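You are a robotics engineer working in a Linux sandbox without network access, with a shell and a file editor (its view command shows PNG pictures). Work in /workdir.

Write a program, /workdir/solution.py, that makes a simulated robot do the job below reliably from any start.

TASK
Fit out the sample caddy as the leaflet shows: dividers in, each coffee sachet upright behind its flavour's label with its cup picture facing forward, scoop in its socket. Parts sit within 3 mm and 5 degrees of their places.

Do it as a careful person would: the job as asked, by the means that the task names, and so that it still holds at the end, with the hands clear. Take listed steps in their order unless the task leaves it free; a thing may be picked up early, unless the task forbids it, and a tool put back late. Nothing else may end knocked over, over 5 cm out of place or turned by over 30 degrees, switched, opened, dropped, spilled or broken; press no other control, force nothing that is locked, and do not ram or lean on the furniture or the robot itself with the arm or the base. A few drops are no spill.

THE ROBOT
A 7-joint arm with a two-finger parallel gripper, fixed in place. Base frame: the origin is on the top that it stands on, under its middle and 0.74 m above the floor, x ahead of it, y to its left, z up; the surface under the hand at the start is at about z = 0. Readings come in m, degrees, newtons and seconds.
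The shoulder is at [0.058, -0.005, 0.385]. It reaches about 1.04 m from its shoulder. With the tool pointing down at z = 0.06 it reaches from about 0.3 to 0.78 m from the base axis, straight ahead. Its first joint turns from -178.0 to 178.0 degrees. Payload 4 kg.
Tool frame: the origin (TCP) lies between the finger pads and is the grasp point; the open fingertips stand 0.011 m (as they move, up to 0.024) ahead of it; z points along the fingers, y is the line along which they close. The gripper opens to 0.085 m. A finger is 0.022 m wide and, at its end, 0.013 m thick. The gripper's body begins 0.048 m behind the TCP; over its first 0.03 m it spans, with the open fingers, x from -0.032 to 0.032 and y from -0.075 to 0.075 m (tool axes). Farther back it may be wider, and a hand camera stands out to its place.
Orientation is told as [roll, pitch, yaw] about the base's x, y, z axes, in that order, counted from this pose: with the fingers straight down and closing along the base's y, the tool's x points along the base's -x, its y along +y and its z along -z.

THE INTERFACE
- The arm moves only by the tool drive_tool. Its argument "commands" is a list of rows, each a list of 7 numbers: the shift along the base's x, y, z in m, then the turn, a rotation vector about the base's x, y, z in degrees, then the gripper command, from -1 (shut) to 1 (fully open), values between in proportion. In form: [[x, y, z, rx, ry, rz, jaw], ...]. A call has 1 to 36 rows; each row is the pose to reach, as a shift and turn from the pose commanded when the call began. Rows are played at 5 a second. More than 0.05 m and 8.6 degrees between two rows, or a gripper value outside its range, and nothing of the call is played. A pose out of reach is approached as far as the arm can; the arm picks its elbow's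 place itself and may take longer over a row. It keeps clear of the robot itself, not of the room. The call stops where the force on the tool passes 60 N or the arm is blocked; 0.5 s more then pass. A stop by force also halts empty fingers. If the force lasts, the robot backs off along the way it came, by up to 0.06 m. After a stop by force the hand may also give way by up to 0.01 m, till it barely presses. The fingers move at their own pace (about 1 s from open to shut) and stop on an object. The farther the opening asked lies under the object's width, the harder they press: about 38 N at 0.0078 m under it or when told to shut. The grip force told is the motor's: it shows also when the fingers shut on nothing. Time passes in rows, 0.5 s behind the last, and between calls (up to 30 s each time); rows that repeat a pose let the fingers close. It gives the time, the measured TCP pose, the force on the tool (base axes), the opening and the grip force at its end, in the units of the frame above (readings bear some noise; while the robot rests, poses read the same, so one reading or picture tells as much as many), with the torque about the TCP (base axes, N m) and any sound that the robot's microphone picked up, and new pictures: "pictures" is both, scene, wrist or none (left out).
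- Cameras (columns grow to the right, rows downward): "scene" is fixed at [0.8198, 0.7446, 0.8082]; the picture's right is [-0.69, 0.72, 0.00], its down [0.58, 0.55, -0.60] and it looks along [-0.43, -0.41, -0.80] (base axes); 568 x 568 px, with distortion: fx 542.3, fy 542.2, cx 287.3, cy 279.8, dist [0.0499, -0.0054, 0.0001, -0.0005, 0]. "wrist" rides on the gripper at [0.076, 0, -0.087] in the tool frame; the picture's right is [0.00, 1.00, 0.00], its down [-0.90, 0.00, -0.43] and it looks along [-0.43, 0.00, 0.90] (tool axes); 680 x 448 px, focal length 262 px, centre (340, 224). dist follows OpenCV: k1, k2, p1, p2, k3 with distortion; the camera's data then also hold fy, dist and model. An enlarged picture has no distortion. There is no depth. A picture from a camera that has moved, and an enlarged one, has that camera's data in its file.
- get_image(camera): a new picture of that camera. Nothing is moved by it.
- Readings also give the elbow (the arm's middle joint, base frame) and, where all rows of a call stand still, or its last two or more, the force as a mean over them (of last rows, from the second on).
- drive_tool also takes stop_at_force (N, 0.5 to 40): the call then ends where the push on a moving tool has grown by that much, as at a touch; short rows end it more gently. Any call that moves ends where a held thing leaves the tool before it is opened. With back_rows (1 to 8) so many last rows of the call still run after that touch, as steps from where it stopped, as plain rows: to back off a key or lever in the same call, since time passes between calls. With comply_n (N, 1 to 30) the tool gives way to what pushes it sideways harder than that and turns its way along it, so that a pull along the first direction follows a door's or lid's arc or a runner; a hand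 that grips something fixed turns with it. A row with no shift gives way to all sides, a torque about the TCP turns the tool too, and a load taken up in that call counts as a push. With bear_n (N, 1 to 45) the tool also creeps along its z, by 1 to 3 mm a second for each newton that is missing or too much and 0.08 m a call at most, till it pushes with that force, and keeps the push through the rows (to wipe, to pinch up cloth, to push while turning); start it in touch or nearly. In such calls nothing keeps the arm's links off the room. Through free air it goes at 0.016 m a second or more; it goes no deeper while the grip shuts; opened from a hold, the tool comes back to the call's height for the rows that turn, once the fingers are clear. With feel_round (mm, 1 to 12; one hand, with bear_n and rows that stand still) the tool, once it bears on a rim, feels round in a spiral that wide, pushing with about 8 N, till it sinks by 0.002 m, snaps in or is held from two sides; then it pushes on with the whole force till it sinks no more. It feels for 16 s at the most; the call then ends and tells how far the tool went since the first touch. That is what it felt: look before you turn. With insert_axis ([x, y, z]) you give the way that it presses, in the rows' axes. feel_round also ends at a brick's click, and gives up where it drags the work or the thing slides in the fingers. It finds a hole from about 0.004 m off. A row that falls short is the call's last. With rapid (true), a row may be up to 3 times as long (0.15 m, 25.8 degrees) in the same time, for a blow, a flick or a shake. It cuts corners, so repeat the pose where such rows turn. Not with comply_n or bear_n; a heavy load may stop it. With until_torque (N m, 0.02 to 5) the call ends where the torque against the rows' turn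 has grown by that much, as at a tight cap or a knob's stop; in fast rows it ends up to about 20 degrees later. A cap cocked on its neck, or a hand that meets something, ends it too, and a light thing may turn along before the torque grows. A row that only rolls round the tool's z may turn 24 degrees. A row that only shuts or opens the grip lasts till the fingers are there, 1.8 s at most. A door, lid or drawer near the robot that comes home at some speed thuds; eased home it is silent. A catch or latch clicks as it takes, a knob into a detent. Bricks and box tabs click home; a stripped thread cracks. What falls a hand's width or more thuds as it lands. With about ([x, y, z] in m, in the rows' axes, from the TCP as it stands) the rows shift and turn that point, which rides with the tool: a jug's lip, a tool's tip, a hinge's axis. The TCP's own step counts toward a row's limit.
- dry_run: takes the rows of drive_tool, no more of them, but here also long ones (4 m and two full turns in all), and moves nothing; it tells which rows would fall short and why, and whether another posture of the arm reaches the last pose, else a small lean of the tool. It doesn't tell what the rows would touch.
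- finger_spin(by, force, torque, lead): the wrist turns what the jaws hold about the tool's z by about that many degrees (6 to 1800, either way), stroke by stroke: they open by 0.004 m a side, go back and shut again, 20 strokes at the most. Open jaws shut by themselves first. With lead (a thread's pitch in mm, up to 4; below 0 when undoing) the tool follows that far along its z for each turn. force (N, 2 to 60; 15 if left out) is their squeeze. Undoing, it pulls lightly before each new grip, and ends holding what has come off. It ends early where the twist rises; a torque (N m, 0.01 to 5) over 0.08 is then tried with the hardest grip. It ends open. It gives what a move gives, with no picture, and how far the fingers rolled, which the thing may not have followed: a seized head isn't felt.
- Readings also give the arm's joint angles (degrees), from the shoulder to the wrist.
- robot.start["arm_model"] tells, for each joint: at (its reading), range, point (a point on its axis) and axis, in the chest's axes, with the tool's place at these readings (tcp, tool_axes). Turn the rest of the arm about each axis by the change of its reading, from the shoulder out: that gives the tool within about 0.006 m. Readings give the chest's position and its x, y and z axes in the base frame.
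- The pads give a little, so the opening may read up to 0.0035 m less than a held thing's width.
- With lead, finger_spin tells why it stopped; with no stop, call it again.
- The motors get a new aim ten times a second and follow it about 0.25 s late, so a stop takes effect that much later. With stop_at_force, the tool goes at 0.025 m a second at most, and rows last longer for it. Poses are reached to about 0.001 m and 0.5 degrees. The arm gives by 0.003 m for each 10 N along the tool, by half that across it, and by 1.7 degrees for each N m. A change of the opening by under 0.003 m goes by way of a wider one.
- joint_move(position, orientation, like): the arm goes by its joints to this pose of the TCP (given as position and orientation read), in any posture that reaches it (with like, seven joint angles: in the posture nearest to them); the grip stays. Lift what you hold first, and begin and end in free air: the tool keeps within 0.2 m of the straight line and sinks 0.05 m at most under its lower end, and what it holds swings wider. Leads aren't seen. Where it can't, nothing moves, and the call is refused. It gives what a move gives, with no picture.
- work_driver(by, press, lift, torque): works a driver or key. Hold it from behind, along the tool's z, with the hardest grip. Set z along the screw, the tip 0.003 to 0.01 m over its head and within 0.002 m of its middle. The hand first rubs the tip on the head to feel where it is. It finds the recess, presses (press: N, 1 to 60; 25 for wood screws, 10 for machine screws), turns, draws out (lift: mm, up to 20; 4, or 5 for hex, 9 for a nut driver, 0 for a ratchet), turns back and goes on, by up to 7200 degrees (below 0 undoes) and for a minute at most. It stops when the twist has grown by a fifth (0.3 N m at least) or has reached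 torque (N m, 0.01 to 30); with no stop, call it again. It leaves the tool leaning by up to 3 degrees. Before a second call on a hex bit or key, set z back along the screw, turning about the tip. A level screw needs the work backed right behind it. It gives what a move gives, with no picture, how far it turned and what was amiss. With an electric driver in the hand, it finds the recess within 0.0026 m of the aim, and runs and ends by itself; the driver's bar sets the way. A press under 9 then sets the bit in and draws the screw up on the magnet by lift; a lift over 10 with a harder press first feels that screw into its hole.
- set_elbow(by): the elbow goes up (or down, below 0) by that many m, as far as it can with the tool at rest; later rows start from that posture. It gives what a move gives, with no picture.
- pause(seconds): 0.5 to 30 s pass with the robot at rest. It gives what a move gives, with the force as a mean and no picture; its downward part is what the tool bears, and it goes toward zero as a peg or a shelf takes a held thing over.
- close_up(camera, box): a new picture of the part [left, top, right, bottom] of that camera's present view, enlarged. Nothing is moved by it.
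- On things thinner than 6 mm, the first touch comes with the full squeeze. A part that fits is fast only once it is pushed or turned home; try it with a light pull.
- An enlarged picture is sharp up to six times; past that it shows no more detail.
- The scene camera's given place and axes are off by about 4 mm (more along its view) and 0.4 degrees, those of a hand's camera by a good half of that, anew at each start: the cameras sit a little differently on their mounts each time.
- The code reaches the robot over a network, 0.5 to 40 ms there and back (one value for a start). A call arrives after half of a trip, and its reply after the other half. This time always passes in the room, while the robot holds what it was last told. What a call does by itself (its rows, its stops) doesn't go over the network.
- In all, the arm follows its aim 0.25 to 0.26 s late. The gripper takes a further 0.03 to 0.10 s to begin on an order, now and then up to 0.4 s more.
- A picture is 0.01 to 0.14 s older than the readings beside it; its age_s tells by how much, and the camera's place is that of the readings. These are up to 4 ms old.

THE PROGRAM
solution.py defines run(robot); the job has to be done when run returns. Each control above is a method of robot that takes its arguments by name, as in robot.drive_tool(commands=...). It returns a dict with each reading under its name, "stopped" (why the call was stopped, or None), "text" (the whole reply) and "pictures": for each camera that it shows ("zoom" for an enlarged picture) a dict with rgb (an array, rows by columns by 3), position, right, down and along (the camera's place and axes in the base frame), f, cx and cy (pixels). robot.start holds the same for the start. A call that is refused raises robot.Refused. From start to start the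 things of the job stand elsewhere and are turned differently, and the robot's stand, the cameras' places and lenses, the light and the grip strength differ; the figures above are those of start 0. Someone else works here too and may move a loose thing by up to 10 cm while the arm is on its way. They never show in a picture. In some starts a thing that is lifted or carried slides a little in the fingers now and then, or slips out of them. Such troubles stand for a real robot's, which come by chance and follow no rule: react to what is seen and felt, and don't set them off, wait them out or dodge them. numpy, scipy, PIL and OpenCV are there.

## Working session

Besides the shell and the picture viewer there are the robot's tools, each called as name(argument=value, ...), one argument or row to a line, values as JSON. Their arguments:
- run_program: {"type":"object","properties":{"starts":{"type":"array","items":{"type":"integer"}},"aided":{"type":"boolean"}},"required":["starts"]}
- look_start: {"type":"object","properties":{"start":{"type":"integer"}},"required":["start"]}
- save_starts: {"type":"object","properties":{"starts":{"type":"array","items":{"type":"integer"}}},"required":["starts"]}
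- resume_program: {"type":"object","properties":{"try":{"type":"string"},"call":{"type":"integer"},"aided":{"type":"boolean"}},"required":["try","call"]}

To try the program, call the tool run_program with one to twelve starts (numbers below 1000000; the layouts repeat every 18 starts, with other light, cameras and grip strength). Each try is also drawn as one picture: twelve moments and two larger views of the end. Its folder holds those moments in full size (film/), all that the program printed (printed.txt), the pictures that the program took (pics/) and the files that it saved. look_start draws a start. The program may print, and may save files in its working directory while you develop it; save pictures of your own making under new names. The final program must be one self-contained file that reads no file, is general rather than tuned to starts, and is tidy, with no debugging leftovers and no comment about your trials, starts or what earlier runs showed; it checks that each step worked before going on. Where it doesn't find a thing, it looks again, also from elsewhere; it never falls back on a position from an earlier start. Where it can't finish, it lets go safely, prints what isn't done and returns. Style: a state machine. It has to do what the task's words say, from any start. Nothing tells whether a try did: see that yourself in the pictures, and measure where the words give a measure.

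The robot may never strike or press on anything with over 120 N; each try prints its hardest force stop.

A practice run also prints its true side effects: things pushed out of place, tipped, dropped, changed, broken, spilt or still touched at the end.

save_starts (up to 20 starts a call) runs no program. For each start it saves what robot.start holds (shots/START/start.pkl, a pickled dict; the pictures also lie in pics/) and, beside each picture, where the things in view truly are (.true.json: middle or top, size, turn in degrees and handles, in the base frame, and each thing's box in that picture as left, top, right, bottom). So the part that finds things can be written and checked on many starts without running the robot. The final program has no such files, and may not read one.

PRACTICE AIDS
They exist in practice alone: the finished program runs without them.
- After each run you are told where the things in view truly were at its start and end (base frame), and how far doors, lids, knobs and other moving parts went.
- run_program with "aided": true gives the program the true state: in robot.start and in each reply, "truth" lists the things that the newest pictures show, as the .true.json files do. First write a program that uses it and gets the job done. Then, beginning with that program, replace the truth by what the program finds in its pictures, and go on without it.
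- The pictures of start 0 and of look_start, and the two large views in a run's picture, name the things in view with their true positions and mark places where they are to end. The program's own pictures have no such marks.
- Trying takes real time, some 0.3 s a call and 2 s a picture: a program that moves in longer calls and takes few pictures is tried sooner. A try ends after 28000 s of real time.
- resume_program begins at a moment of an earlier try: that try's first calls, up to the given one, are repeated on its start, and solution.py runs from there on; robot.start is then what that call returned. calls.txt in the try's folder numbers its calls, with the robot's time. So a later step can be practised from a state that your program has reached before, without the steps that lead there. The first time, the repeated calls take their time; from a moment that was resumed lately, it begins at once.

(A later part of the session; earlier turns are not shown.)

```bash
cd /workdir && wc -l src/*.py && cat src/i_task.py
```

```text
   88 src/a_geo.py
  124 src/c_view.py
   94 src/d_match.py
  148 src/e_arm.py
  167 src/f_shapes.py
  324 src/g_find.py
  196 src/h_plan.py
  472 src/i_task.py
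 1613 total
# ---------------------------------------------------------------------------- the job

class State(Enum):
    LOCATE = auto()         # find the board
    SURVEY = auto()         # look over the whole board
    MEASURE = auto()        # measure the caddy and read its labels
    TAKE_STOCK = auto()     # find the parts that aren't in yet
    CHOOSE = auto()         # pick the next step and a part for it
    AIM = auto()            # look at that part closely
    GRASP = auto()
    CARRY = auto()
    LOOK_BELOW = auto()     # see where a part has gone that slipped out
    INSERT = auto()
    ADJUST = auto()         # shift a part that stands a little beside its seat
    RELEASE = auto()
    PRESS = auto()          # press a divider home
    CHECK = auto()          # see that the part sits where it should
    PUT_BACK = auto()
    LEAVE = auto()
    DONE = auto()


SURVEY_EYES = ((-320, 70), (-320, -110), (-130, -140), (130, -140), (320, -110), (320, 70), (130, 120), (-130, 120))
NUDGES = [side * step for step in (1.5 * Y, 2.5 * X, 5 * X, 3 * Y, 7.5 * X, 10 * X) for side in (1, -1)]
MAX_SURVEYS, MAX_TRIES = 16, 12


class Fitter:
    """The state machine. Each state is a method that returns the next state."""

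    def __init__(self, robot):
        self.robot, self.arm = robot, Arm(robot)
        self.board = self.space = self.caddy = self.job = self.plan = None
        self.hold = None            # the tool's pose in the frame of the held part
        self.mount, self.gain = np.eye(4), np.ones(3)
        self.jobs, self.loose, self.racks, self.views = [], [], [], []
        self.closeups = []          # pictures of a place where something has fallen
        self.failures = []          # tool poses at which a grasp has failed
        self.patterns = {}          # the lettering of each kind of sachet
        self.surveys, self.fresh = 0, False

    def run(self):
        state = State.LOCATE
        while state is not State.DONE:
            try:
                state = getattr(self, state.name.lower())()
            except self.robot.Refused:
                state = State.DONE if state is State.LEAVE else State.LEAVE
        if not self.jobs:
            print("Not done: the caddy and its labels weren't found.")
        for job in self.jobs:
            if not job.done:
                print(f"Not done: {job.kind.name} in the {job.where}.")

    # ---- helpers

    def seated(self):
        return [Part(job.kind, self.caddy @ job.seat) for job in self.jobs if job.done]

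    def room(self, handled=None):
        return Room(self.board, self.space, self.caddy, self.loose + self.seated(), handled, self.failures)

    def in_caddy(self, T):
        return distance_to(CADDY_SOLID, self.caddy, spot(T)) < 0

    def holding(self):
        return self.hold is not None and self.arm.width > 0.3 * self.plan.width

    def travel(self, goal):
        """Go to a tool pose over whatever is in the way."""
        arm, points = self.arm, hand_points(max(self.arm.opening, self.arm.width))
        if self.hold is not None:
            points = np.vstack([points, apply(inverse(self.hold), self.plan.part.kind.body)])
        if arm.follow(journey(arm, self.room(), goal, points)) and arm.joints[5] > 0:
            return True
        if arm.stopped:
            return False
        return arm.unwind(goal) and arm.follow(journey(arm, self.room(), goal, points))

    def picture(self):
        view = self.arm.picture()
        view.place(self.mount)
        view.balance(self.gain)
        return view

    def look(self, eyes, subject, **options):
        self.travel(viewpoint(self.arm, self.room(), eyes, subject, **options))
        return self.picture()

    def look_at(self, kind, T, sides):
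        """A picture from a little in front of a standing part (-1) or behind it (1)."""
        top = apply(T, grid([-kind.length / 2, kind.length / 2], [0], [kind.height]))
        height = 115 + max(kind.length, 70) / 2
        return self.look([top.mean(axis=0) + height * (Z + 0.3 * side * T[:3, 1]) for side in sides], top)

    def look_about(self, points):
        """Pictures of these points from four sides, which the next survey uses too."""
        sides = turned(Z, heading(self.board[:3, 0]) + np.arange(0, 360, 90))[:, :3, 0]
        eyes = points.mean(axis=0) + (160 + np.ptp(points, axis=0).max() / 2) * (Z + 0.35 * sides)
        self.closeups = [self.look([eye], points) for eye in eyes]

    def rim_views(self, views, parts=()):
        """The views without the parts that may hide the caddy's rim."""
        lumps = [lump for part in [*self.seated(), *parts] if part.kind.height > RIM + 10 for lump in part.lumps()]
        return [view.without(lump + 0.1 * (lump - lump.mean(axis=0)) for lump in lumps) for view in views]

    def caddy_in(self, view, parts=()):
        """The caddy's pose as this picture has it: the arm's readings drift a little from place to place."""
        caddy, _, agreeing = fit_rim(self.caddy, self.mount, self.rim_views([view], parts), False)
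        return caddy if agreeing > 25 and norm(spot(caddy) - spot(self.caddy)) < 5 else self.caddy

    def back_off(self, by=35):
        self.arm.move(self.arm.mean @ pose(-by * Z), 15)

    def let_go(self):
        """Open the fingers a little and draw them back."""
        self.hold = None
        self.arm.grip(min(max(self.arm.opening, self.arm.width + 10), 85))
        self.back_off(40)

    # ---- finding

    def set_board(self, board):
        """Take this as the board's pose, turned to face the way that the caddy does."""
        front = board if self.caddy is None else self.caddy
        self.board = board @ turned(Z, 180 * (board[:3, 1] @ front[:3, 1] < 0))

    def locate(self):
        for bearing in (45, 0, 90, -45, None):
            self.views.append(View(self.robot.get_image(camera="scene")["pictures"]["scene"]))
            board = find_board(self.views)
            if board is not None:
                self.set_board(board)
                return State.SURVEY
            if bearing is not None:
                self.arm.shift((380 - self.arm.at[2]) * Z)
                self.arm.move(tool_pose(spot(turned(Z, bearing), (480, 0, 380)), bearing, -20))
                self.views.append(self.picture())
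        return State.LEAVE

    def survey(self):
        self.surveys += 1
        if self.surveys > MAX_SURVEYS:
            return State.LEAVE
        self.arm.shift(max(200 - self.arm.at[2], 0) * Z)
        self.arm.opening = 85
        stops = np.array(SURVEY_EYES) * (1, 0.9, 0.8)[(self.surveys - 1) % 3]
        first = norm(apply(self.board, np.column_stack([stops, np.full(len(stops), 300)])) - self.arm.at).argmin()
        self.views, self.closeups = self.closeups, []
        self.views += [self.look([spot(self.board, (x, y, 335))], [spot(self.board, (0.85 * x, 0.25 * y, 60))])
                       for x, y in np.roll(stops, -first, axis=0)]
        return State.MEASURE

    def measure(self):
        self.gain = colour_gain(self.views, board_places(self.board, 10, -20))
        for view in self.views:
            view.balance(self.gain)
        value, board = fit_board(self.views)
        if value < 0.07:
            return State.LOCATE
        shift, caddy = norm(spot(board) - spot(self.board)), find_caddy(board, self.views)
        self.caddy = self.caddy if caddy is None else caddy
        self.racks = self.racks if shift < 5 else []
        self.set_board(board)
        if caddy is None or shift > 40:
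            return State.SURVEY
        yaw = heading(caddy[:3, 0])
        rim = apply(caddy, grid([-100, 100], [0], [RIM]))
        self.views += [self.look([spot(caddy, eye)], rim, yaws=yaw + np.array(turns)) for eye, turns in (
            ((-20, 0, 270), [0]), ((0, -130, 255), [-90, 90]), ((20, 0, 270), [180]))]
        self.caddy, self.mount, agreeing = fit_rim(caddy, self.mount, self.rim_views(self.views), not self.jobs)
        for view in self.views:
            view.place(self.mount)
        if not self.jobs:
            labels = read_labels(self.caddy, self.views[-2:-1])
            if labels is None or agreeing < 150:
                return State.SURVEY
            self.jobs = leaflet_steps(labels)
        return State.TAKE_STOCK

    def take_stock(self):
        wanted = Counter(job.kind for job in self.jobs if not job.done)
        doubted, known = self.job and self.job.kind, self.loose + self.racks[-1:]
        self.loose = find_loose(wanted, doubted, known, self.board, self.caddy, self.seated(), self.views)
        self.space = open_space(self.board, self.views, [part for part in self.loose if not upright(part.pose)])
        self.fresh = True
        return State.CHOOSE

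    # ---- planning

    def stands(self, part, room):
        """Where a part can be stood for a new grip. A fallen long divider can be gripped only by its top and
        its foot, so it is stood on end, leaning against the back of the caddy."""
        if part.kind is SCOOP:
            return self.caddy @ pose(SOCKET) @ turned(Z, np.arange(0, 360, 15))
        if part.kind in SACHETS:
            return room.places_for(self.arm, part.kind, np.eye(4))
        if upright(part.pose, 45):
            vacant = [rack.pose @ turned(Z, turn) for rack in self.racks for turn in (0, 180)
                      if rack.kind is part.kind and apart(rack, [other for other in self.loose if other is not part])]
            return np.reshape(vacant, (-1, 4, 4))
        return self.caddy @ ON_END if part.kind is LONG else []

    def beds(self, part, room):
        """Where a fallen part can be laid with space around it."""
        return room.places_for(self.arm, part.kind, max(part.kind.rests[1:], key=lambda T: T[2] @ part.pose[2]))

    def way(self, part, room, detours):
        """The first move of the best way to the present job's seat, or None. On a detour a part is
        stood up for a new grip, or first laid where there is space for that."""
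        kind = part.kind
        seats = self.caddy @ self.job.seat @ turned(Z, [0, 180] if kind.reversible else [0])
        for plan in plans(self.arm, room, part, grips(part, True) if kind is SHORT else [pinches(kind)], seats):
            return replace(plan, final=True)
        for stand in (True, False)[:min(detours, 2 - upright(part.pose))]:
            targets = self.stands(part, room) if stand else self.beds(part, room)
            ways = (replace(plan, cost=plan.cost + onward.cost + 100)
                    for plan in plans(self.arm, room, part, grips(part, stand), targets)
                    if (onward := self.way(Part(kind, plan.target), room, 1 - stand)))
            if best := min(islice(ways, 8), key=lambda plan: plan.cost, default=None):
                return best
        return None

    def due(self):
        """The steps that may come next. Among the sachets the order is free, and one that can't be done is left out."""
        jobs = [job for job in self.jobs if not job.done]
        sachets = [job for job in jobs if job.kind in SACHETS and job.tries < MAX_TRIES]
        others = [job for job in jobs if job.kind not in SACHETS][:1]
        return sachets if sachets and jobs[0].kind in SACHETS else [job for job in others if job.tries < MAX_TRIES]

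    def choose(self):
        """Fallen parts come first. Detours need the mat as it is now, so they are planned only on a fresh survey."""
        fallen = [part for part in self.loose if not upright(part.pose, 1) or self.in_caddy(part.pose)]
        for parts, detours in ((fallen, 2 * self.fresh), (self.loose, 0), (self.loose * self.fresh, 2)):
            for job in self.due():
                self.job = job
                ways = [self.way(part, self.room(part), detours) for part in parts if part.kind is job.kind]
                if any(ways):
                    self.plan = min(filter(None, ways), key=lambda plan: plan.cost)
                    job.tries += 1
                    return State.AIM
        for job in self.due():
            job.tries += 4 * self.fresh
        return State.SURVEY if self.due() else State.LEAVE

    def look_down_on(self, kind, T):
        """The pose of a standing part as seen from close by, or None."""
        views = []
        for sides in ((-1, 1), (1, -1)):
            views.append(self.look_at(kind, T, sides))
            found = settle(kind, T, views, 2)
            if quality(kind, found, views) > 0.4:
                if kind in SACHETS and unit(spot(inverse(found), views[-1].eye) - 80 * Z)[1] < -0.15:
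                    self.patterns[kind] = lettering(found, views[-1])
                return found
        return None

    def look_round(self, part):
        """The pose of a fallen part as seen from four sides, or None."""
        self.look_about(np.vstack(part.lumps()))
        views = [view.among(self.room(part).things) for view in self.closeups]
        fits = [fit_freely(part.kind, T, views) for T in part.pose @ part.kind.lookalikes]
        value, found = max(fits, key=lambda fit: fit[0])
        return found.pose if value > 0.6 else None

    def aim(self):
        part = self.plan.part
        self.arm.opening = self.plan.opening
        found = part.pose if upright(part.pose, 1) else self.look_round(part)
        if found is not None and upright(found, 1):
            found = self.look_down_on(part.kind, found)
        if found is None:
            return State.SURVEY
        part.pose = found
        self.plan = self.way(part, self.room(part), 2)
        return State.GRASP if self.plan else State.CHOOSE

    # ---- handling

    def grasp(self):
        arm, plan = self.arm, self.plan
        tool = plan.part.pose @ plan.grasp
        arm.opening, self.closeups = plan.opening, []
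        if not self.travel(tool @ pose(-35 * Z)):
            return State.SURVEY
        for back, step in ((8, 10), (0, 3)):
            if not arm.move(tool @ pose(-back * Z), step, stop_at_force=3):
                break
        error = inverse(tool) @ arm.pose
        if norm(spot(error)) < 5:
            arm.grip(0)
        if not max(0.3 * plan.width, plan.width - 5) < arm.width < plan.width + 4:
            self.failures.append(tool)
            arm.grip(plan.opening)
            self.back_off()
            return State.SURVEY
        self.hold = plan.grasp @ pose(spot(error) * [1, 0, 1], turn_of(error) * Y)
        self.loose.remove(plan.part)
        if upright(plan.part.pose, 1) and not self.in_caddy(plan.part.pose):
            self.racks.append(plan.part)
        way = inverse(plan.part.pose) @ plan.target
        return State.ADJUST if norm(spot(way)) < 8 and norm(turn_of(way)) < 8 else State.CARRY

    def mouth(self):
        """How high the held part's foot is above its target when it enters the caddy or a rack."""
        if not self.in_caddy(self.plan.target):
            return RACK
        return SOCKET_TOP - FLOOR if self.job.kind is SCOOP else RIM - FLOOR if self.job.kind is LONG else LONG.height

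    def carry(self):
        if not self.arm.shift(40 * Z, 20, stop_at_force=15) and self.arm.force[2] < -8:
            self.let_go()
            return State.SURVEY
        above = moved(self.plan.target, (self.mouth() + 40) * Z) @ self.hold
        arrived = self.holding() and self.travel(above)
        if not self.holding():
            return State.LOOK_BELOW
        return State.INSERT if arrived else State.PUT_BACK

    def look_below(self):
        """The part has left the fingers: look at the place under the hand."""
        below = spot(self.arm.pose @ inverse(self.hold), self.plan.part.kind.middle) * [1, 1, 0]
        self.let_go()
        self.look_about(below + grid([-40, 40], [-40, 40], [45]))
        return State.SURVEY

    def height(self):
        """How high the held part is above its target."""
        return (self.arm.pose @ inverse(self.hold))[2, 3] - self.plan.target[2, 3]

    def line_up(self, target):
        """Bring the held part to this pose. The arm turns in coarse steps, so a long part may need a few goes."""
        goal = target @ self.hold
        self.arm.move(goal, 8, stop_at_force=3)
        for _ in range(5):
            if self.arm.stopped or abs(turn_of(self.arm.pose @ inverse(goal))[2]) * self.plan.part.kind.length < 35:
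                break
            self.arm.follow([goal @ turned(Z, 2), goal])

    def lower(self, foot, force, *legs):
        """Lower the held part toward this place of its foot, in legs of (height, step), till it touches."""
        for height, step in legs:
            shift = foot + height * Z - spot(self.arm.mean @ inverse(self.hold))
            if not self.arm.shift(shift, step, stop_at_force=force):
                break

    def feel_in(self, aim, top, mouth):
        """Lower the held part from the height top, giving way to the bevels that guide it. A part that meets
        the rim with one end would turn in the fingers: returns which end that is (-1 or 1), else 0."""
        arm, inside = self.arm, 0.7 * mouth
        self.lower(spot(aim), 1.5, (min(top - 4, mouth + 12), 8), (inside - 1, 1.5))
        while self.height() > inside:
            if not arm.shift(0.3 * arm.force * [1, 1, 0] - 1.3 * Z) or not self.holding():
                return 0
            tipping = (arm.torque + np.cross(arm.at - spot(arm.pose @ inverse(self.hold)), arm.force)) @ aim[:3, 1]
            if abs(tipping) > 140:
                return -np.sign(tipping)
            if arm.force[2] > 5:
                return 0
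        foot = spot(arm.mean @ inverse(self.hold)) * [1, 1, 0] + aim[2, 3] * Z
        self.lower(foot, 6 if self.job.kind is LONG else 3, (12, 8), (-4, 3))
        return 0

    def insert(self):
        target, mouth = self.plan.target, self.mouth()
        self.line_up(moved(target, (mouth + 27) * Z))
        if self.in_caddy(target):
            view = self.picture()
            if caddy_gone(self.caddy, self.rim_views([view])):
                return State.PUT_BACK
            target = self.caddy_in(view) @ inverse(self.caddy) @ target
        aim, top, nudges = target, mouth + 20, cycle(NUDGES)
        enough = 14 if self.job.kind is LONG else max(0.55 * mouth, mouth - 20)
        for _ in range(16):
            self.line_up(moved(aim, top * Z))
            end = self.feel_in(aim, top, mouth)
            if not self.holding():
                if not self.plan.final:
                    return State.LOOK_BELOW
                self.let_go()
                return State.CHECK
            if self.height() < enough:
                return State.RELEASE
            enough = max(enough, self.height() - 0.55 * mouth)       # the part may have slid down in the fingers
            top = max(self.height() + 8, mouth + 12)
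            self.arm.shift((top - self.height()) * Z, 8)
            if end and self.plan.final:
                aim = target = aim @ pose(-2 * end * X)
            else:
                aim = target @ pose(next(nudges))
        return State.PUT_BACK

    def adjust(self):
        self.arm.shift(5 * Z, 3)
        self.lower(spot(self.plan.target), 3, (5, 1), (-4, 3))
        return State.RELEASE

    def release(self):
        plan, proud = self.plan, self.height() > 3
        self.let_go()
        if plan.final:
            return State.PRESS if proud and plan.part.kind.reversible else State.CHECK
        part = Part(plan.part.kind, plan.target)
        self.loose.append(part)
        if plan.target is plan.part.pose:
            return State.SURVEY
        if abs(part.pose[2, 0]) > 0.9 and (onward := self.way(part, self.room(part), 0)):
            self.plan = onward      # on end it doesn't show against the caddy, but the grip will tell if it is there
            return State.GRASP
        return State.CHOOSE

    def press(self):
        """Press with the shut fingertips, which also tells whether the divider is home. If not, take it out."""
        arm, kind, seat = self.arm, self.job.kind, self.plan.target
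        arm.grip(0)
        tool = seat @ self.plan.grasp
        tips = apply(tool, hand_points(0))
        tool = moved(tool, spot(seat, kind.height * Z) - tips[tips[:, 2] < tips[:, 2].min() + 0.5].mean(axis=0))
        arm.move(moved(tool, 35 * Z), 10, stop_at_force=6)
        arm.move(moved(tool, -4 * Z), 5, stop_at_force=6)
        proud = arm.at[2] - tool[2, 3]
        arm.shift(25 * Z, 15)
        if proud > 4:
            part = Part(kind, moved(seat, proud * Z))
            for self.plan in plans(arm, self.room(), part, [pinches(kind)], self.stands(part, self.room())):
                self.loose.append(part)
                return State.GRASP
        return State.CHECK

    def check(self):
        job, seat = self.job, self.caddy @ self.job.seat
        self.arm.opening = 24
        for side in (-1, -1.6, 1):
            view = self.look_at(job.kind, seat, [side])
            seat = self.caddy_in(view, [Part(job.kind, seat)]) @ job.seat
            if (found := seen_at(job.kind, seat, [view])) is not None:
                break
        else:
            return State.SURVEY
        if job.kind in self.patterns and job.tries < MAX_TRIES:
            found = found @ pose(-spot(inverse(seat) @ found)[0] * X)
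            part = Part(job.kind, found @ pose((offset_by_lettering(found, view, self.patterns[job.kind]) or 0) * X))
            if norm(spot(part.pose) - spot(seat)) > 2.2:
                for plan in plans(self.arm, self.room(), part, [replace(pinches(job.kind), opening=14)], seat[None]):
                    self.plan, job.tries = replace(plan, final=True), job.tries + 3
                    self.loose.append(part)
                    return State.GRASP
        job.done, self.fresh = True, False
        return State.CHOOSE

    def put_back(self):
        """Bring the held part back to where it came from; if that fails too, set it down where it is."""
        plan = self.plan
        if plan.target is not plan.part.pose:
            plan.target, plan.final = plan.part.pose, False
            return State.CARRY
        self.set_down()
        return State.SURVEY

    def set_down(self):
        self.arm.shift((BOARD_TOP - self.arm.at[2]) * Z, 8, stop_at_force=3)
        self.let_go()

    def leave(self):
        if self.holding():
            self.set_down()
        self.arm.shift(max(260 - self.arm.at[2], 0) * Z)
        return State.DONE


def run(robot):
    Fitter(robot).run()
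```

```bash
cd /workdir && cat src/h_plan.py && cat src/e_arm.py
```

```text
# ---------------------------------------------------------------------------- planning

STAND = [((-110, -140, 0), (135, 225, 100)), ((-105, 120, 0), (-15, 210, 900)), ((5, -55, 0), (115, 55, 450))]


def hand_points(opening):
    """Points on the outside of the fingers, the gripper, the camera and the wrist."""
    half, tip = opening / 2, tip_reach(opening)
    ring = turned(Z, np.arange(0, 360, 30))[:, :3, 0]
    finger = np.vstack([grid(span(-11, 11, 5.5), [half, half + 7], [tip]),
                        grid([-11, 0, 11], [half, half + 13], tip - np.array([6, 14, 22, 30])),
                        grid(span(-19, 19, 10), span(half + 4, half + 34, 10), [tip - 44]),
                        grid([-19, 19], [half + 19, half + 34], tip - np.array([53, 62]))])
    return np.vstack([finger, finger * [1, -1, 1], grid(span(-32, 32, 16), span(-75, 75, 13), [-48]),
                      grid([-32, 32], span(-75, 75, 19), [-63, -78]),
                      grid([58, 80, 100], [-22, 0, 22], [-120, -72]), grid([-68, 110], [-48, 0, 48], [-145, -185]),
                      *(48 * ring - back * Z for back in (105, 145, 210, 280, 350))])


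class Room:
    """What is in the arm's way while it handles a part."""

    def __init__(self, board, space, caddy, parts, handled, failures):
        self.board, self.space, self.failures = board, space, failures
        self.things = solids(part for part in parts if part is not handled)
        self.front_known = caddy is not None
        if self.front_known:
            self.things.append((CADDY_WALLS, caddy))
        self.bounds = BOARD_HALF + (60, 90)
        if handled:
            self.bounds = np.maximum(self.bounds, abs(spot(inverse(board) @ handled.pose, handled.kind.middle)[:2]) + 80)

    def space_at(self, x, y, z):
        cells = zip((x + BOARD_HALF[0], y + BOARD_HALF[1], z), self.space.shape)
        return self.space[tuple(np.int32(w / 2 + 0.5).clip(0, size - 1) for w, size in cells)]

    def clearance(self, poses, points):
        """For each pose, how near the points come to anything. The leaflet leans back behind the board,
        and beside the board there may be things lying on the table."""
        if len(poses) > 100:
            return np.concatenate([self.clearance(half, points) for half in np.array_split(poses, 2)])
        points = apply(poses, points)
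        x, y, z = np.moveaxis((points - spot(self.board)) @ self.board[:3, :3], -1, 0)
        back = y if self.front_known else abs(y)
        leaflet = np.maximum((170 + 0.55 * z - back) / 1.14, z - 275)
        beside = np.maximum(np.minimum(self.bounds[0] - abs(x), self.bounds[1] - abs(y)), z - 90)
        ground = np.clip(np.maximum(abs(x) - BOARD_HALF[0], abs(y) - BOARD_HALF[1]), z + 4, z + 4 + BOARD_TOP)
        gaps = np.min([leaflet, beside, ground, distance_to(STAND, np.eye(4), points)], axis=0)
        if self.space is not None:
            gaps = np.minimum(gaps, np.maximum(self.space_at(x, y, z), z - CLUTTER))
        for solid, T in self.things:
            near = norm(points - spot(T)) < 25 + norm(np.array(solid)).max()
            gaps[near] = np.minimum(gaps[near], distance_to(solid, T, points[near]))
        return gaps.min(axis=-1)

    def places_for(self, arm, kind, rest):
        """Poses all round for a part that rests like this, on the widest stretches of bare mat in easy reach."""
        places = board_places(self.board, 10, -50)
        width = np.min([self.space_at(*apply(inverse(self.board), places).T),
                        *(distance_to(*thing, places + 9 * Z) for thing in self.things)], axis=0)
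        ease = np.minimum(width, 70) - abs(norm(places - arm.shoulder) - 640) / 8
        rest = moved(rest, spot(rest, kind.middle) * [-1, -1, 0])
        middles = peaks(pose(places), ease + 100, 50, 8)
        poses = (middles[:, None] @ turned(Z, np.arange(0, 360, 30)) @ rest).reshape(-1, 4, 4)
        on_board = (abs(apply(inverse(self.board) @ poses, kind.body)[..., :2]) < BOARD_HALF - 15).all(axis=(1, 2))
        return poses[on_board & (self.clearance(moved(poses, 3 * Z), kind.body) > 5)]


@dataclass
class Grasps:
    """Ways to grip a part."""
    tools: np.ndarray       # the tool's poses in the part's frame
    costs: np.ndarray
    opening: float
    width: float


@dataclass
class Plan:
    """How to take a part and where to put it."""
    part: Part
    grasp: np.ndarray
    opening: float
    width: float
    target: np.ndarray      # the part's pose at the end
    cost: float
    final: bool = False     # whether the target is its seat


def pinches(kind):
    """Grasps across the thickness, at the top of a standing part."""
    yaw, lean = grid([0, 180], span(-45, 45, 3)).T
    tools = tool_pose((0, 0, 0), yaw, lean)
    ahead, slant = tools[:, :3, 2], np.radians(abs(lean))[:, None]
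    if kind is SCOOP:
        return Grasps(moved(tools, BOWL + 9 * Y - 8 * ahead), abs(lean) / 2, 36, 18)
    # A sachet is held by its flat seal only: the wedge below it would squeeze out.
    bite = (9.5 - 11 * np.sin(slant)) / np.cos(slant) if kind in SACHETS else 10
    tools = moved(tools, (kind.height - 8) * Z + (bite - tip_reach(0)) * ahead)
    return Grasps(tools, abs(lean) / 2, 24, min(kind.size[1], 4))


def spans(part, heights, skews, opening, width, frame=np.eye(4), graze=0):
    """Grasps across the width of a fallen part at these heights of it, with the fingertips well down beside it.
    Width and height are those of the given frame in the part."""
    T, tip = part.pose @ frame, tip_reach(width)
    up = np.sign(T[2, 1])
    grounds = 0, BOARD_TOP, BOARD_TOP + RACK + 1
    height, skew, yaw, lean, ground = grid(heights, skews, [-90, 90], span(-60, 60, 7.5), grounds).T
    touch = np.outer(11 * np.clip(lean / 45, -1, 1), X) + tip * Z
    tools = pose(np.outer(height, Z), -90 * up * X) @ tool_pose((0, 0, 0), yaw + skew, lean) @ pose(-touch)
    lowest = (up * apply(tools, grid([-11, 11], [0], [tip]))[..., 1]).min(axis=1)
    depth = np.minimum(apply(T, np.outer(height, Z))[:, 2] - ground, 3 + part.kind.size[1] / 3)
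    tools = frame @ moved(tools, np.outer(-up * (lowest + depth), Y))
    free = distance_to(part.kind.solid, np.eye(4), apply(tools, hand_points(width + 2))).min(axis=1) > -graze
    costs = abs(lean) / 4 + abs(skew) / 8 + abs(height - np.mean(heights)) / 8 + 3 * (9 - depth)
    keep = free & (depth > 1)
    _, distinct = np.unique(tools[keep].round(1), axis=0, return_index=True)
    return Grasps(tools[keep][distinct], costs[keep][distinct], opening, width)


def grips(part, standing_up):
    """The sets of grasps for a part."""
    kind = part.kind
    if upright(part.pose):
        return [pinches(kind)]
    if kind is SCOOP:
        by_bowl = [] if standing_up else [spans(part, BOWL[2:], span(-40, 40, 10), 50, 36, graze=7)]
        return [spans(part, span(6, 60, 4.5), [0], 22, 10), pinches(kind), *by_bowl]
    if kind is LONG:
        return [pinches(kind), spans(part, span(-75, 75, 15), [0], 72, 56, pose(kind.middle, 90 * Y))]
    return [pinches(kind), spans(part, span(14, 54, 10), [0], kind.length + 10, kind.length)]


def hardship(arm, room, tools, opening):
    """The cost of working at these tool poses: infinite where the arm can't, or where it would touch."""
    strain = np.max([arm.strain(T) for T in (tools, moved(tools, 70 * Z), tools @ pose(-35 * Z))], axis=0)
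    cost = np.full(strain.shape, np.inf)
    able = (strain < 1) & (tools[..., 2, 2] < -0.25)
    if able.any():
        gap = np.min([room.clearance(tools[able] @ pose(-back * Z), hand_points(opening)) for back in (0, 18)], axis=0)
        cost[able] = np.where(gap > 0, 60 * strain[able] + np.interp(gap, (0, 2, 4), (130, 10, 0)), np.inf)
    for T in room.failures:
        cost += 100 * (norm(spot(tools) - spot(T)) < 12) * (angle_between(tools[..., :3, 2], T[:3, 2]) < 16)
    return cost


def plans(arm, room, part, sets, targets):
    """For each set of grasps, the best way to bring the part to each target that allows one; the cheapest first."""
    found = []
    for grasps in sets:
        cost = grasps.costs + hardship(arm, room, part.pose @ grasps.tools, grasps.opening)
        tools, cost = grasps.tools[np.isfinite(cost)], cost[np.isfinite(cost)]
        if not len(tools) or not len(targets):
            continue
        puts = targets[:, None] @ tools
        rolls = [arm.posture(T, 0)[3] for T in (part.pose @ tools, puts)]
        drop = part.kind.drop * upright(targets[0])
        cost = cost + hardship(arm, room, moved(puts, drop * Z), min(grasps.width + 10, 85))
        cost += (abs(rolls[0] - arm.joints[6]) + abs(rolls[1] - rolls[0])) / 40
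        found += [Plan(part, tools[costs.argmin()], grasps.opening, grasps.width, target, costs.min())
                  for target, costs in zip(targets, cost) if costs.min() < np.inf]
    return sorted(found, key=lambda plan: plan.cost)


def viewpoint(arm, room, eyes, subject, yaws=range(0, 360, 15)):
    """An easy tool pose with the camera at or near one of the eyes, the first if it can be,
    and the subject in clear view."""
    options = grid(range(len(eyes)), [-40, 0, 40], [-40, 0, 40], [0, 30, 60], yaws, [-30, -20, -10, 0, 10])
    eye, offset, yaw, lean = options[:, 0].astype(int), options[:, 1:4], options[:, 4], options[:, 5]
    tools = tool_pose((0, 0, 0), yaw, lean)
    tools = moved(tools, np.asarray(eyes)[eye] + offset - spot(tools @ CAMERA))
    rays = apply(inverse(tools @ CAMERA), subject)
    across, down = np.degrees(np.arctan2(np.moveaxis(rays[..., :2], -1, 0), rays[..., 2]))
    cost = np.mean((across / 15) ** 2 + ((down + 14) / 5) ** 2, axis=1) + norm(offset * [1, 1, 0.4]) / 3
    cost += 12 * eye + 100 * arm.strain(tools) + abs(arm.posture(tools, arm.swivel)[3] - arm.joints[6]) / 15
    best = np.argsort(cost)[:300]
    gap = room.clearance(tools[best], hand_points(arm.opening))
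    return tools[best[np.argmin(cost[best] + 10 * np.maximum(15 - gap, 0))]]


def journey(arm, room, goal, points):
    """Poses from here to the goal: up, across as low as is clear, and down."""
    options = []
    for height in span(min(arm.at[2], goal[2, 3]), 400, 20):
        start, end = (moved(T, max(height - T[2, 3], 0) * Z) for T in (arm.pose, goal))
        across = arm.route(start, end)
        gap = room.clearance(np.concatenate([[start], arm.route(start, end, 15)]), points).min()
        legs = [arm.route(arm.pose, start), across, arm.route(end, goal)]
        options.append((min(gap, 12), -height, [T for leg, moves in zip(legs, (
            height > arm.at[2], True, height > goal[2, 3])) if moves for T in leg]))
        if gap >= 12:
            break
    return max(options, key=lambda option: option[:2])[2]


# ---------------------------------------------------------------------------- the arm

DOWN = np.diag([1.0, -1.0, -1.0, 1.0])
CAMERA = pose((76, 0, -87)) @ turned(Y, -25.4) @ turned(Z, 90)      # in the tool's frame


def tool_pose(at, yaw, lean=0):
    return pose(at) @ turned(Z, yaw) @ turned(Y, lean) @ DOWN


def moved(T, shift):
    return pose(shift) @ T


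def yaw_and_tilt(T):
    """An orientation as a turn about the vertical and then a tilt (a rotation vector)."""
    tilt = unit(np.cross(-Z, T[:3, 2])) * angle_between(-Z, T[:3, 2])
    return heading((pose(turn=-tilt) @ T)[:3, 0]), tilt


def tip_reach(opening):
    """How far the fingertips stand ahead of the TCP."""
    return 24 - 13 * (opening / 85) ** 2.6


def hand_outline(opening):
    """Convex lumps that cover what the wrist camera sees of the hand."""
    half, tip = opening / 2, tip_reach(opening)
    lumps = [grid([-8, 19], [-110, 110], [-60, -33])]
    for side in (-1, 1):
        pad = grid([-12, 12], [side * (half - 1), side * (half + 14)], [tip - 40, tip + 1])
        knuckle = grid([-14, 16], [side * (half - 1), side * (half + 34)], [tip - 70, tip - 46])
        lumps += [pad, knuckle]
    return lumps


class Arm:
    """Moves the tool and keeps the last readings."""

    def __init__(self, robot):
        self.robot, self.opening = robot, 85.0
        model = robot.start["arm_model"]
        joints = 1000 * np.array(model["point"])
        self.shoulder = 1000 * np.array(robot.start["chest position"]) + [*joints[0, :2], joints[1, 2]]
        self.upper, self.fore = norm(joints[3] - joints[1]), norm(joints[5] - joints[3])
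        self.hand = norm(1000 * np.array(model["tcp"]) - joints[5])
        self.note(robot.start)

    def note(self, reply):
        turn = Rotation.from_euler("xyz", reply["orientation"], degrees=True).as_rotvec(degrees=True)
        self.pose = pose(1000 * np.array(reply["position"]), turn) @ turned(Y, 180)
        self.at, self.width = spot(self.pose), 1000 * reply["width"]
        self.force, self.torque = np.array(reply["force"]), 1000 * np.array(reply["torque"])
        self.joints = np.array(reply["joint angles"])
        self.mean, self.doubt = self.pose, 1
        self.stopped, self.fell_short = reply["stopped"], "out of reach" in reply["text"]
        _, _, side, up = self.arm_plane(self.pose)
        elbow = 1000 * np.array(reply["elbow"]) - self.shoulder
        self.swivel = np.arctan2(elbow @ side, elbow @ up)

    def arm_plane(self, T):
        reach = spot(T, (0, 0, -self.hand)) - self.shoulder
        side = unit(np.cross(Z, reach))
        return norm(reach), unit(reach), side, np.cross(unit(reach), side)

    def posture(self, T, swivel):
        """The wrist's distance from the shoulder and the last three joint angles at tool poses."""
        reach, ahead, side, up = self.arm_plane(T)
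        along = (self.upper ** 2 - self.fore ** 2 + reach ** 2) / (2 * reach)
        across = np.sqrt(np.maximum(self.upper ** 2 - along ** 2, 1))
        elbow = ahead * along[..., None] + (up * np.cos(swivel) + side * np.sin(swivel)) * across[..., None]
        fore, tool = unit(ahead * reach[..., None] - elbow), T[..., :3, 2]
        bend = unit(np.cross(fore, tool))
        return (reach, -angle_about(fore, unit(np.cross(elbow, fore)), bend), angle_between(fore, tool),
                wrap(180 - angle_about(tool, bend, T[..., :3, 1])))

    def strain(self, T):
        """0 for easy tool poses, growing to 1 at the arm's limits."""
        strains = []
        for swivel in (0, self.swivel):
            reach, twist, bend, roll = self.posture(T, swivel)
            strains += [(reach - 690) / 32, (310 - reach) / 55, np.interp(abs(twist), (60, 100, 135), (0, 0.8, 1)),
                        (28 - bend) / 18, (bend - 98) / 16, (abs(roll) - 145) / 25]
        return np.maximum(np.max(strains, axis=0), 0)

    def route(self, start, goal, step=40):
        """Poses along the straight line, turning the way round that the wrist allows."""
        (yaw, tilt), (end_yaw, end_tilt) = yaw_and_tilt(start), yaw_and_tilt(goal)
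        short = wrap(end_yaw - yaw)
        routes = []
        for turn in (short, short - np.copysign(360, short))[:1 + int(abs(short) > 12)]:
            count = max(norm(spot(goal) - spot(start)) / step, (abs(turn) + norm(end_tilt - tilt)) / 7.5, 1)
            part = np.linspace(0, 1, int(np.ceil(count)) + 1)[1:, None]
            routes.append(pose(spot(start) + part * (spot(goal) - spot(start)), tilt + part * (end_tilt - tilt))
                          @ turned(Z, yaw + part[:, 0] * turn) @ DOWN)
        return min(routes, key=lambda poses: len(poses) + 100 * self.jam(start, poses))

    def jam(self, start, poses):
        """Whether the last joint would have to pass its stop on the way."""
        roll = self.posture(np.concatenate([[start], poses]), self.swivel)[3]
        return bool(np.any(abs(np.diff(roll)) > 180))

    def drive(self, poses, **options):
        """The arm lands a little differently each time, so moves count from the mean of its nearby landings."""
        start, jaw = self.mean, np.clip(self.opening / 42.5 - 1, -1, 1)
        rows = np.array([[*(spot(T) - spot(start)) / 1000, *turn_of(T @ inverse(start)), jaw] for T in poses])
        doubt = self.doubt + (norm(rows[-1, :3]) / 0.15 + norm(rows[-1, 3:6]) / 20) ** 2
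        self.note(self.robot.drive_tool(commands=rows.tolist(), **options))
        if self.stopped or self.fell_short:
            return False
        self.mean, self.doubt = moved(self.pose, (spot(poses[-1]) - self.at) / (1 + doubt)), doubt / (1 + doubt)
        return True

    def follow(self, poses, **options):
        """Go through the poses; False if the arm was stopped or fell short."""
        batches = np.array_split(np.array([*poses, poses[-1]]), 1 + len(poses) // 22)
        return all(self.drive(batch, **options) for batch in batches)

    def move(self, goal, step=40, **options):
        return self.follow(self.route(self.mean, goal, step), **options)

    def shift(self, by, step=40, **options):
        return self.move(moved(self.mean, by), step, **options)

    def unwind(self, goal):
        """Rise, and go by the joints to an easy posture high above the goal."""
        self.shift(max(340 - self.at[2], 0) * Z)
        above = tool_pose((*spot(goal)[:2], 340), yaw_and_tilt(goal)[0], 0)
        outward = (spot(above) - self.shoulder) * [1, 1, 0]
        above = moved(above, unit(outward) * (np.clip(norm(outward), 380, 600) - norm(outward)))
        angles = Rotation.from_matrix((above @ turned(Y, 180))[:3, :3]).as_euler("xyz", degrees=True)
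        like = [heading(outward), 30, 0, 90, 0, 60, self.posture(above, 0)[3]]
        try:
            self.note(self.robot.joint_move(position=(spot(above) / 1000).tolist(), orientation=angles.tolist(),
                                            like=np.array(like).tolist()))
        except self.robot.Refused:
            return False
        return not self.stopped

    def grip(self, opening):
        self.opening = opening
        self.follow([self.mean])

    def picture(self):
        picture = self.robot.get_image(camera="wrist")["pictures"]["wrist"]
        return View(picture).without(apply(self.pose, lump) for lump in hand_outline(self.width))
```

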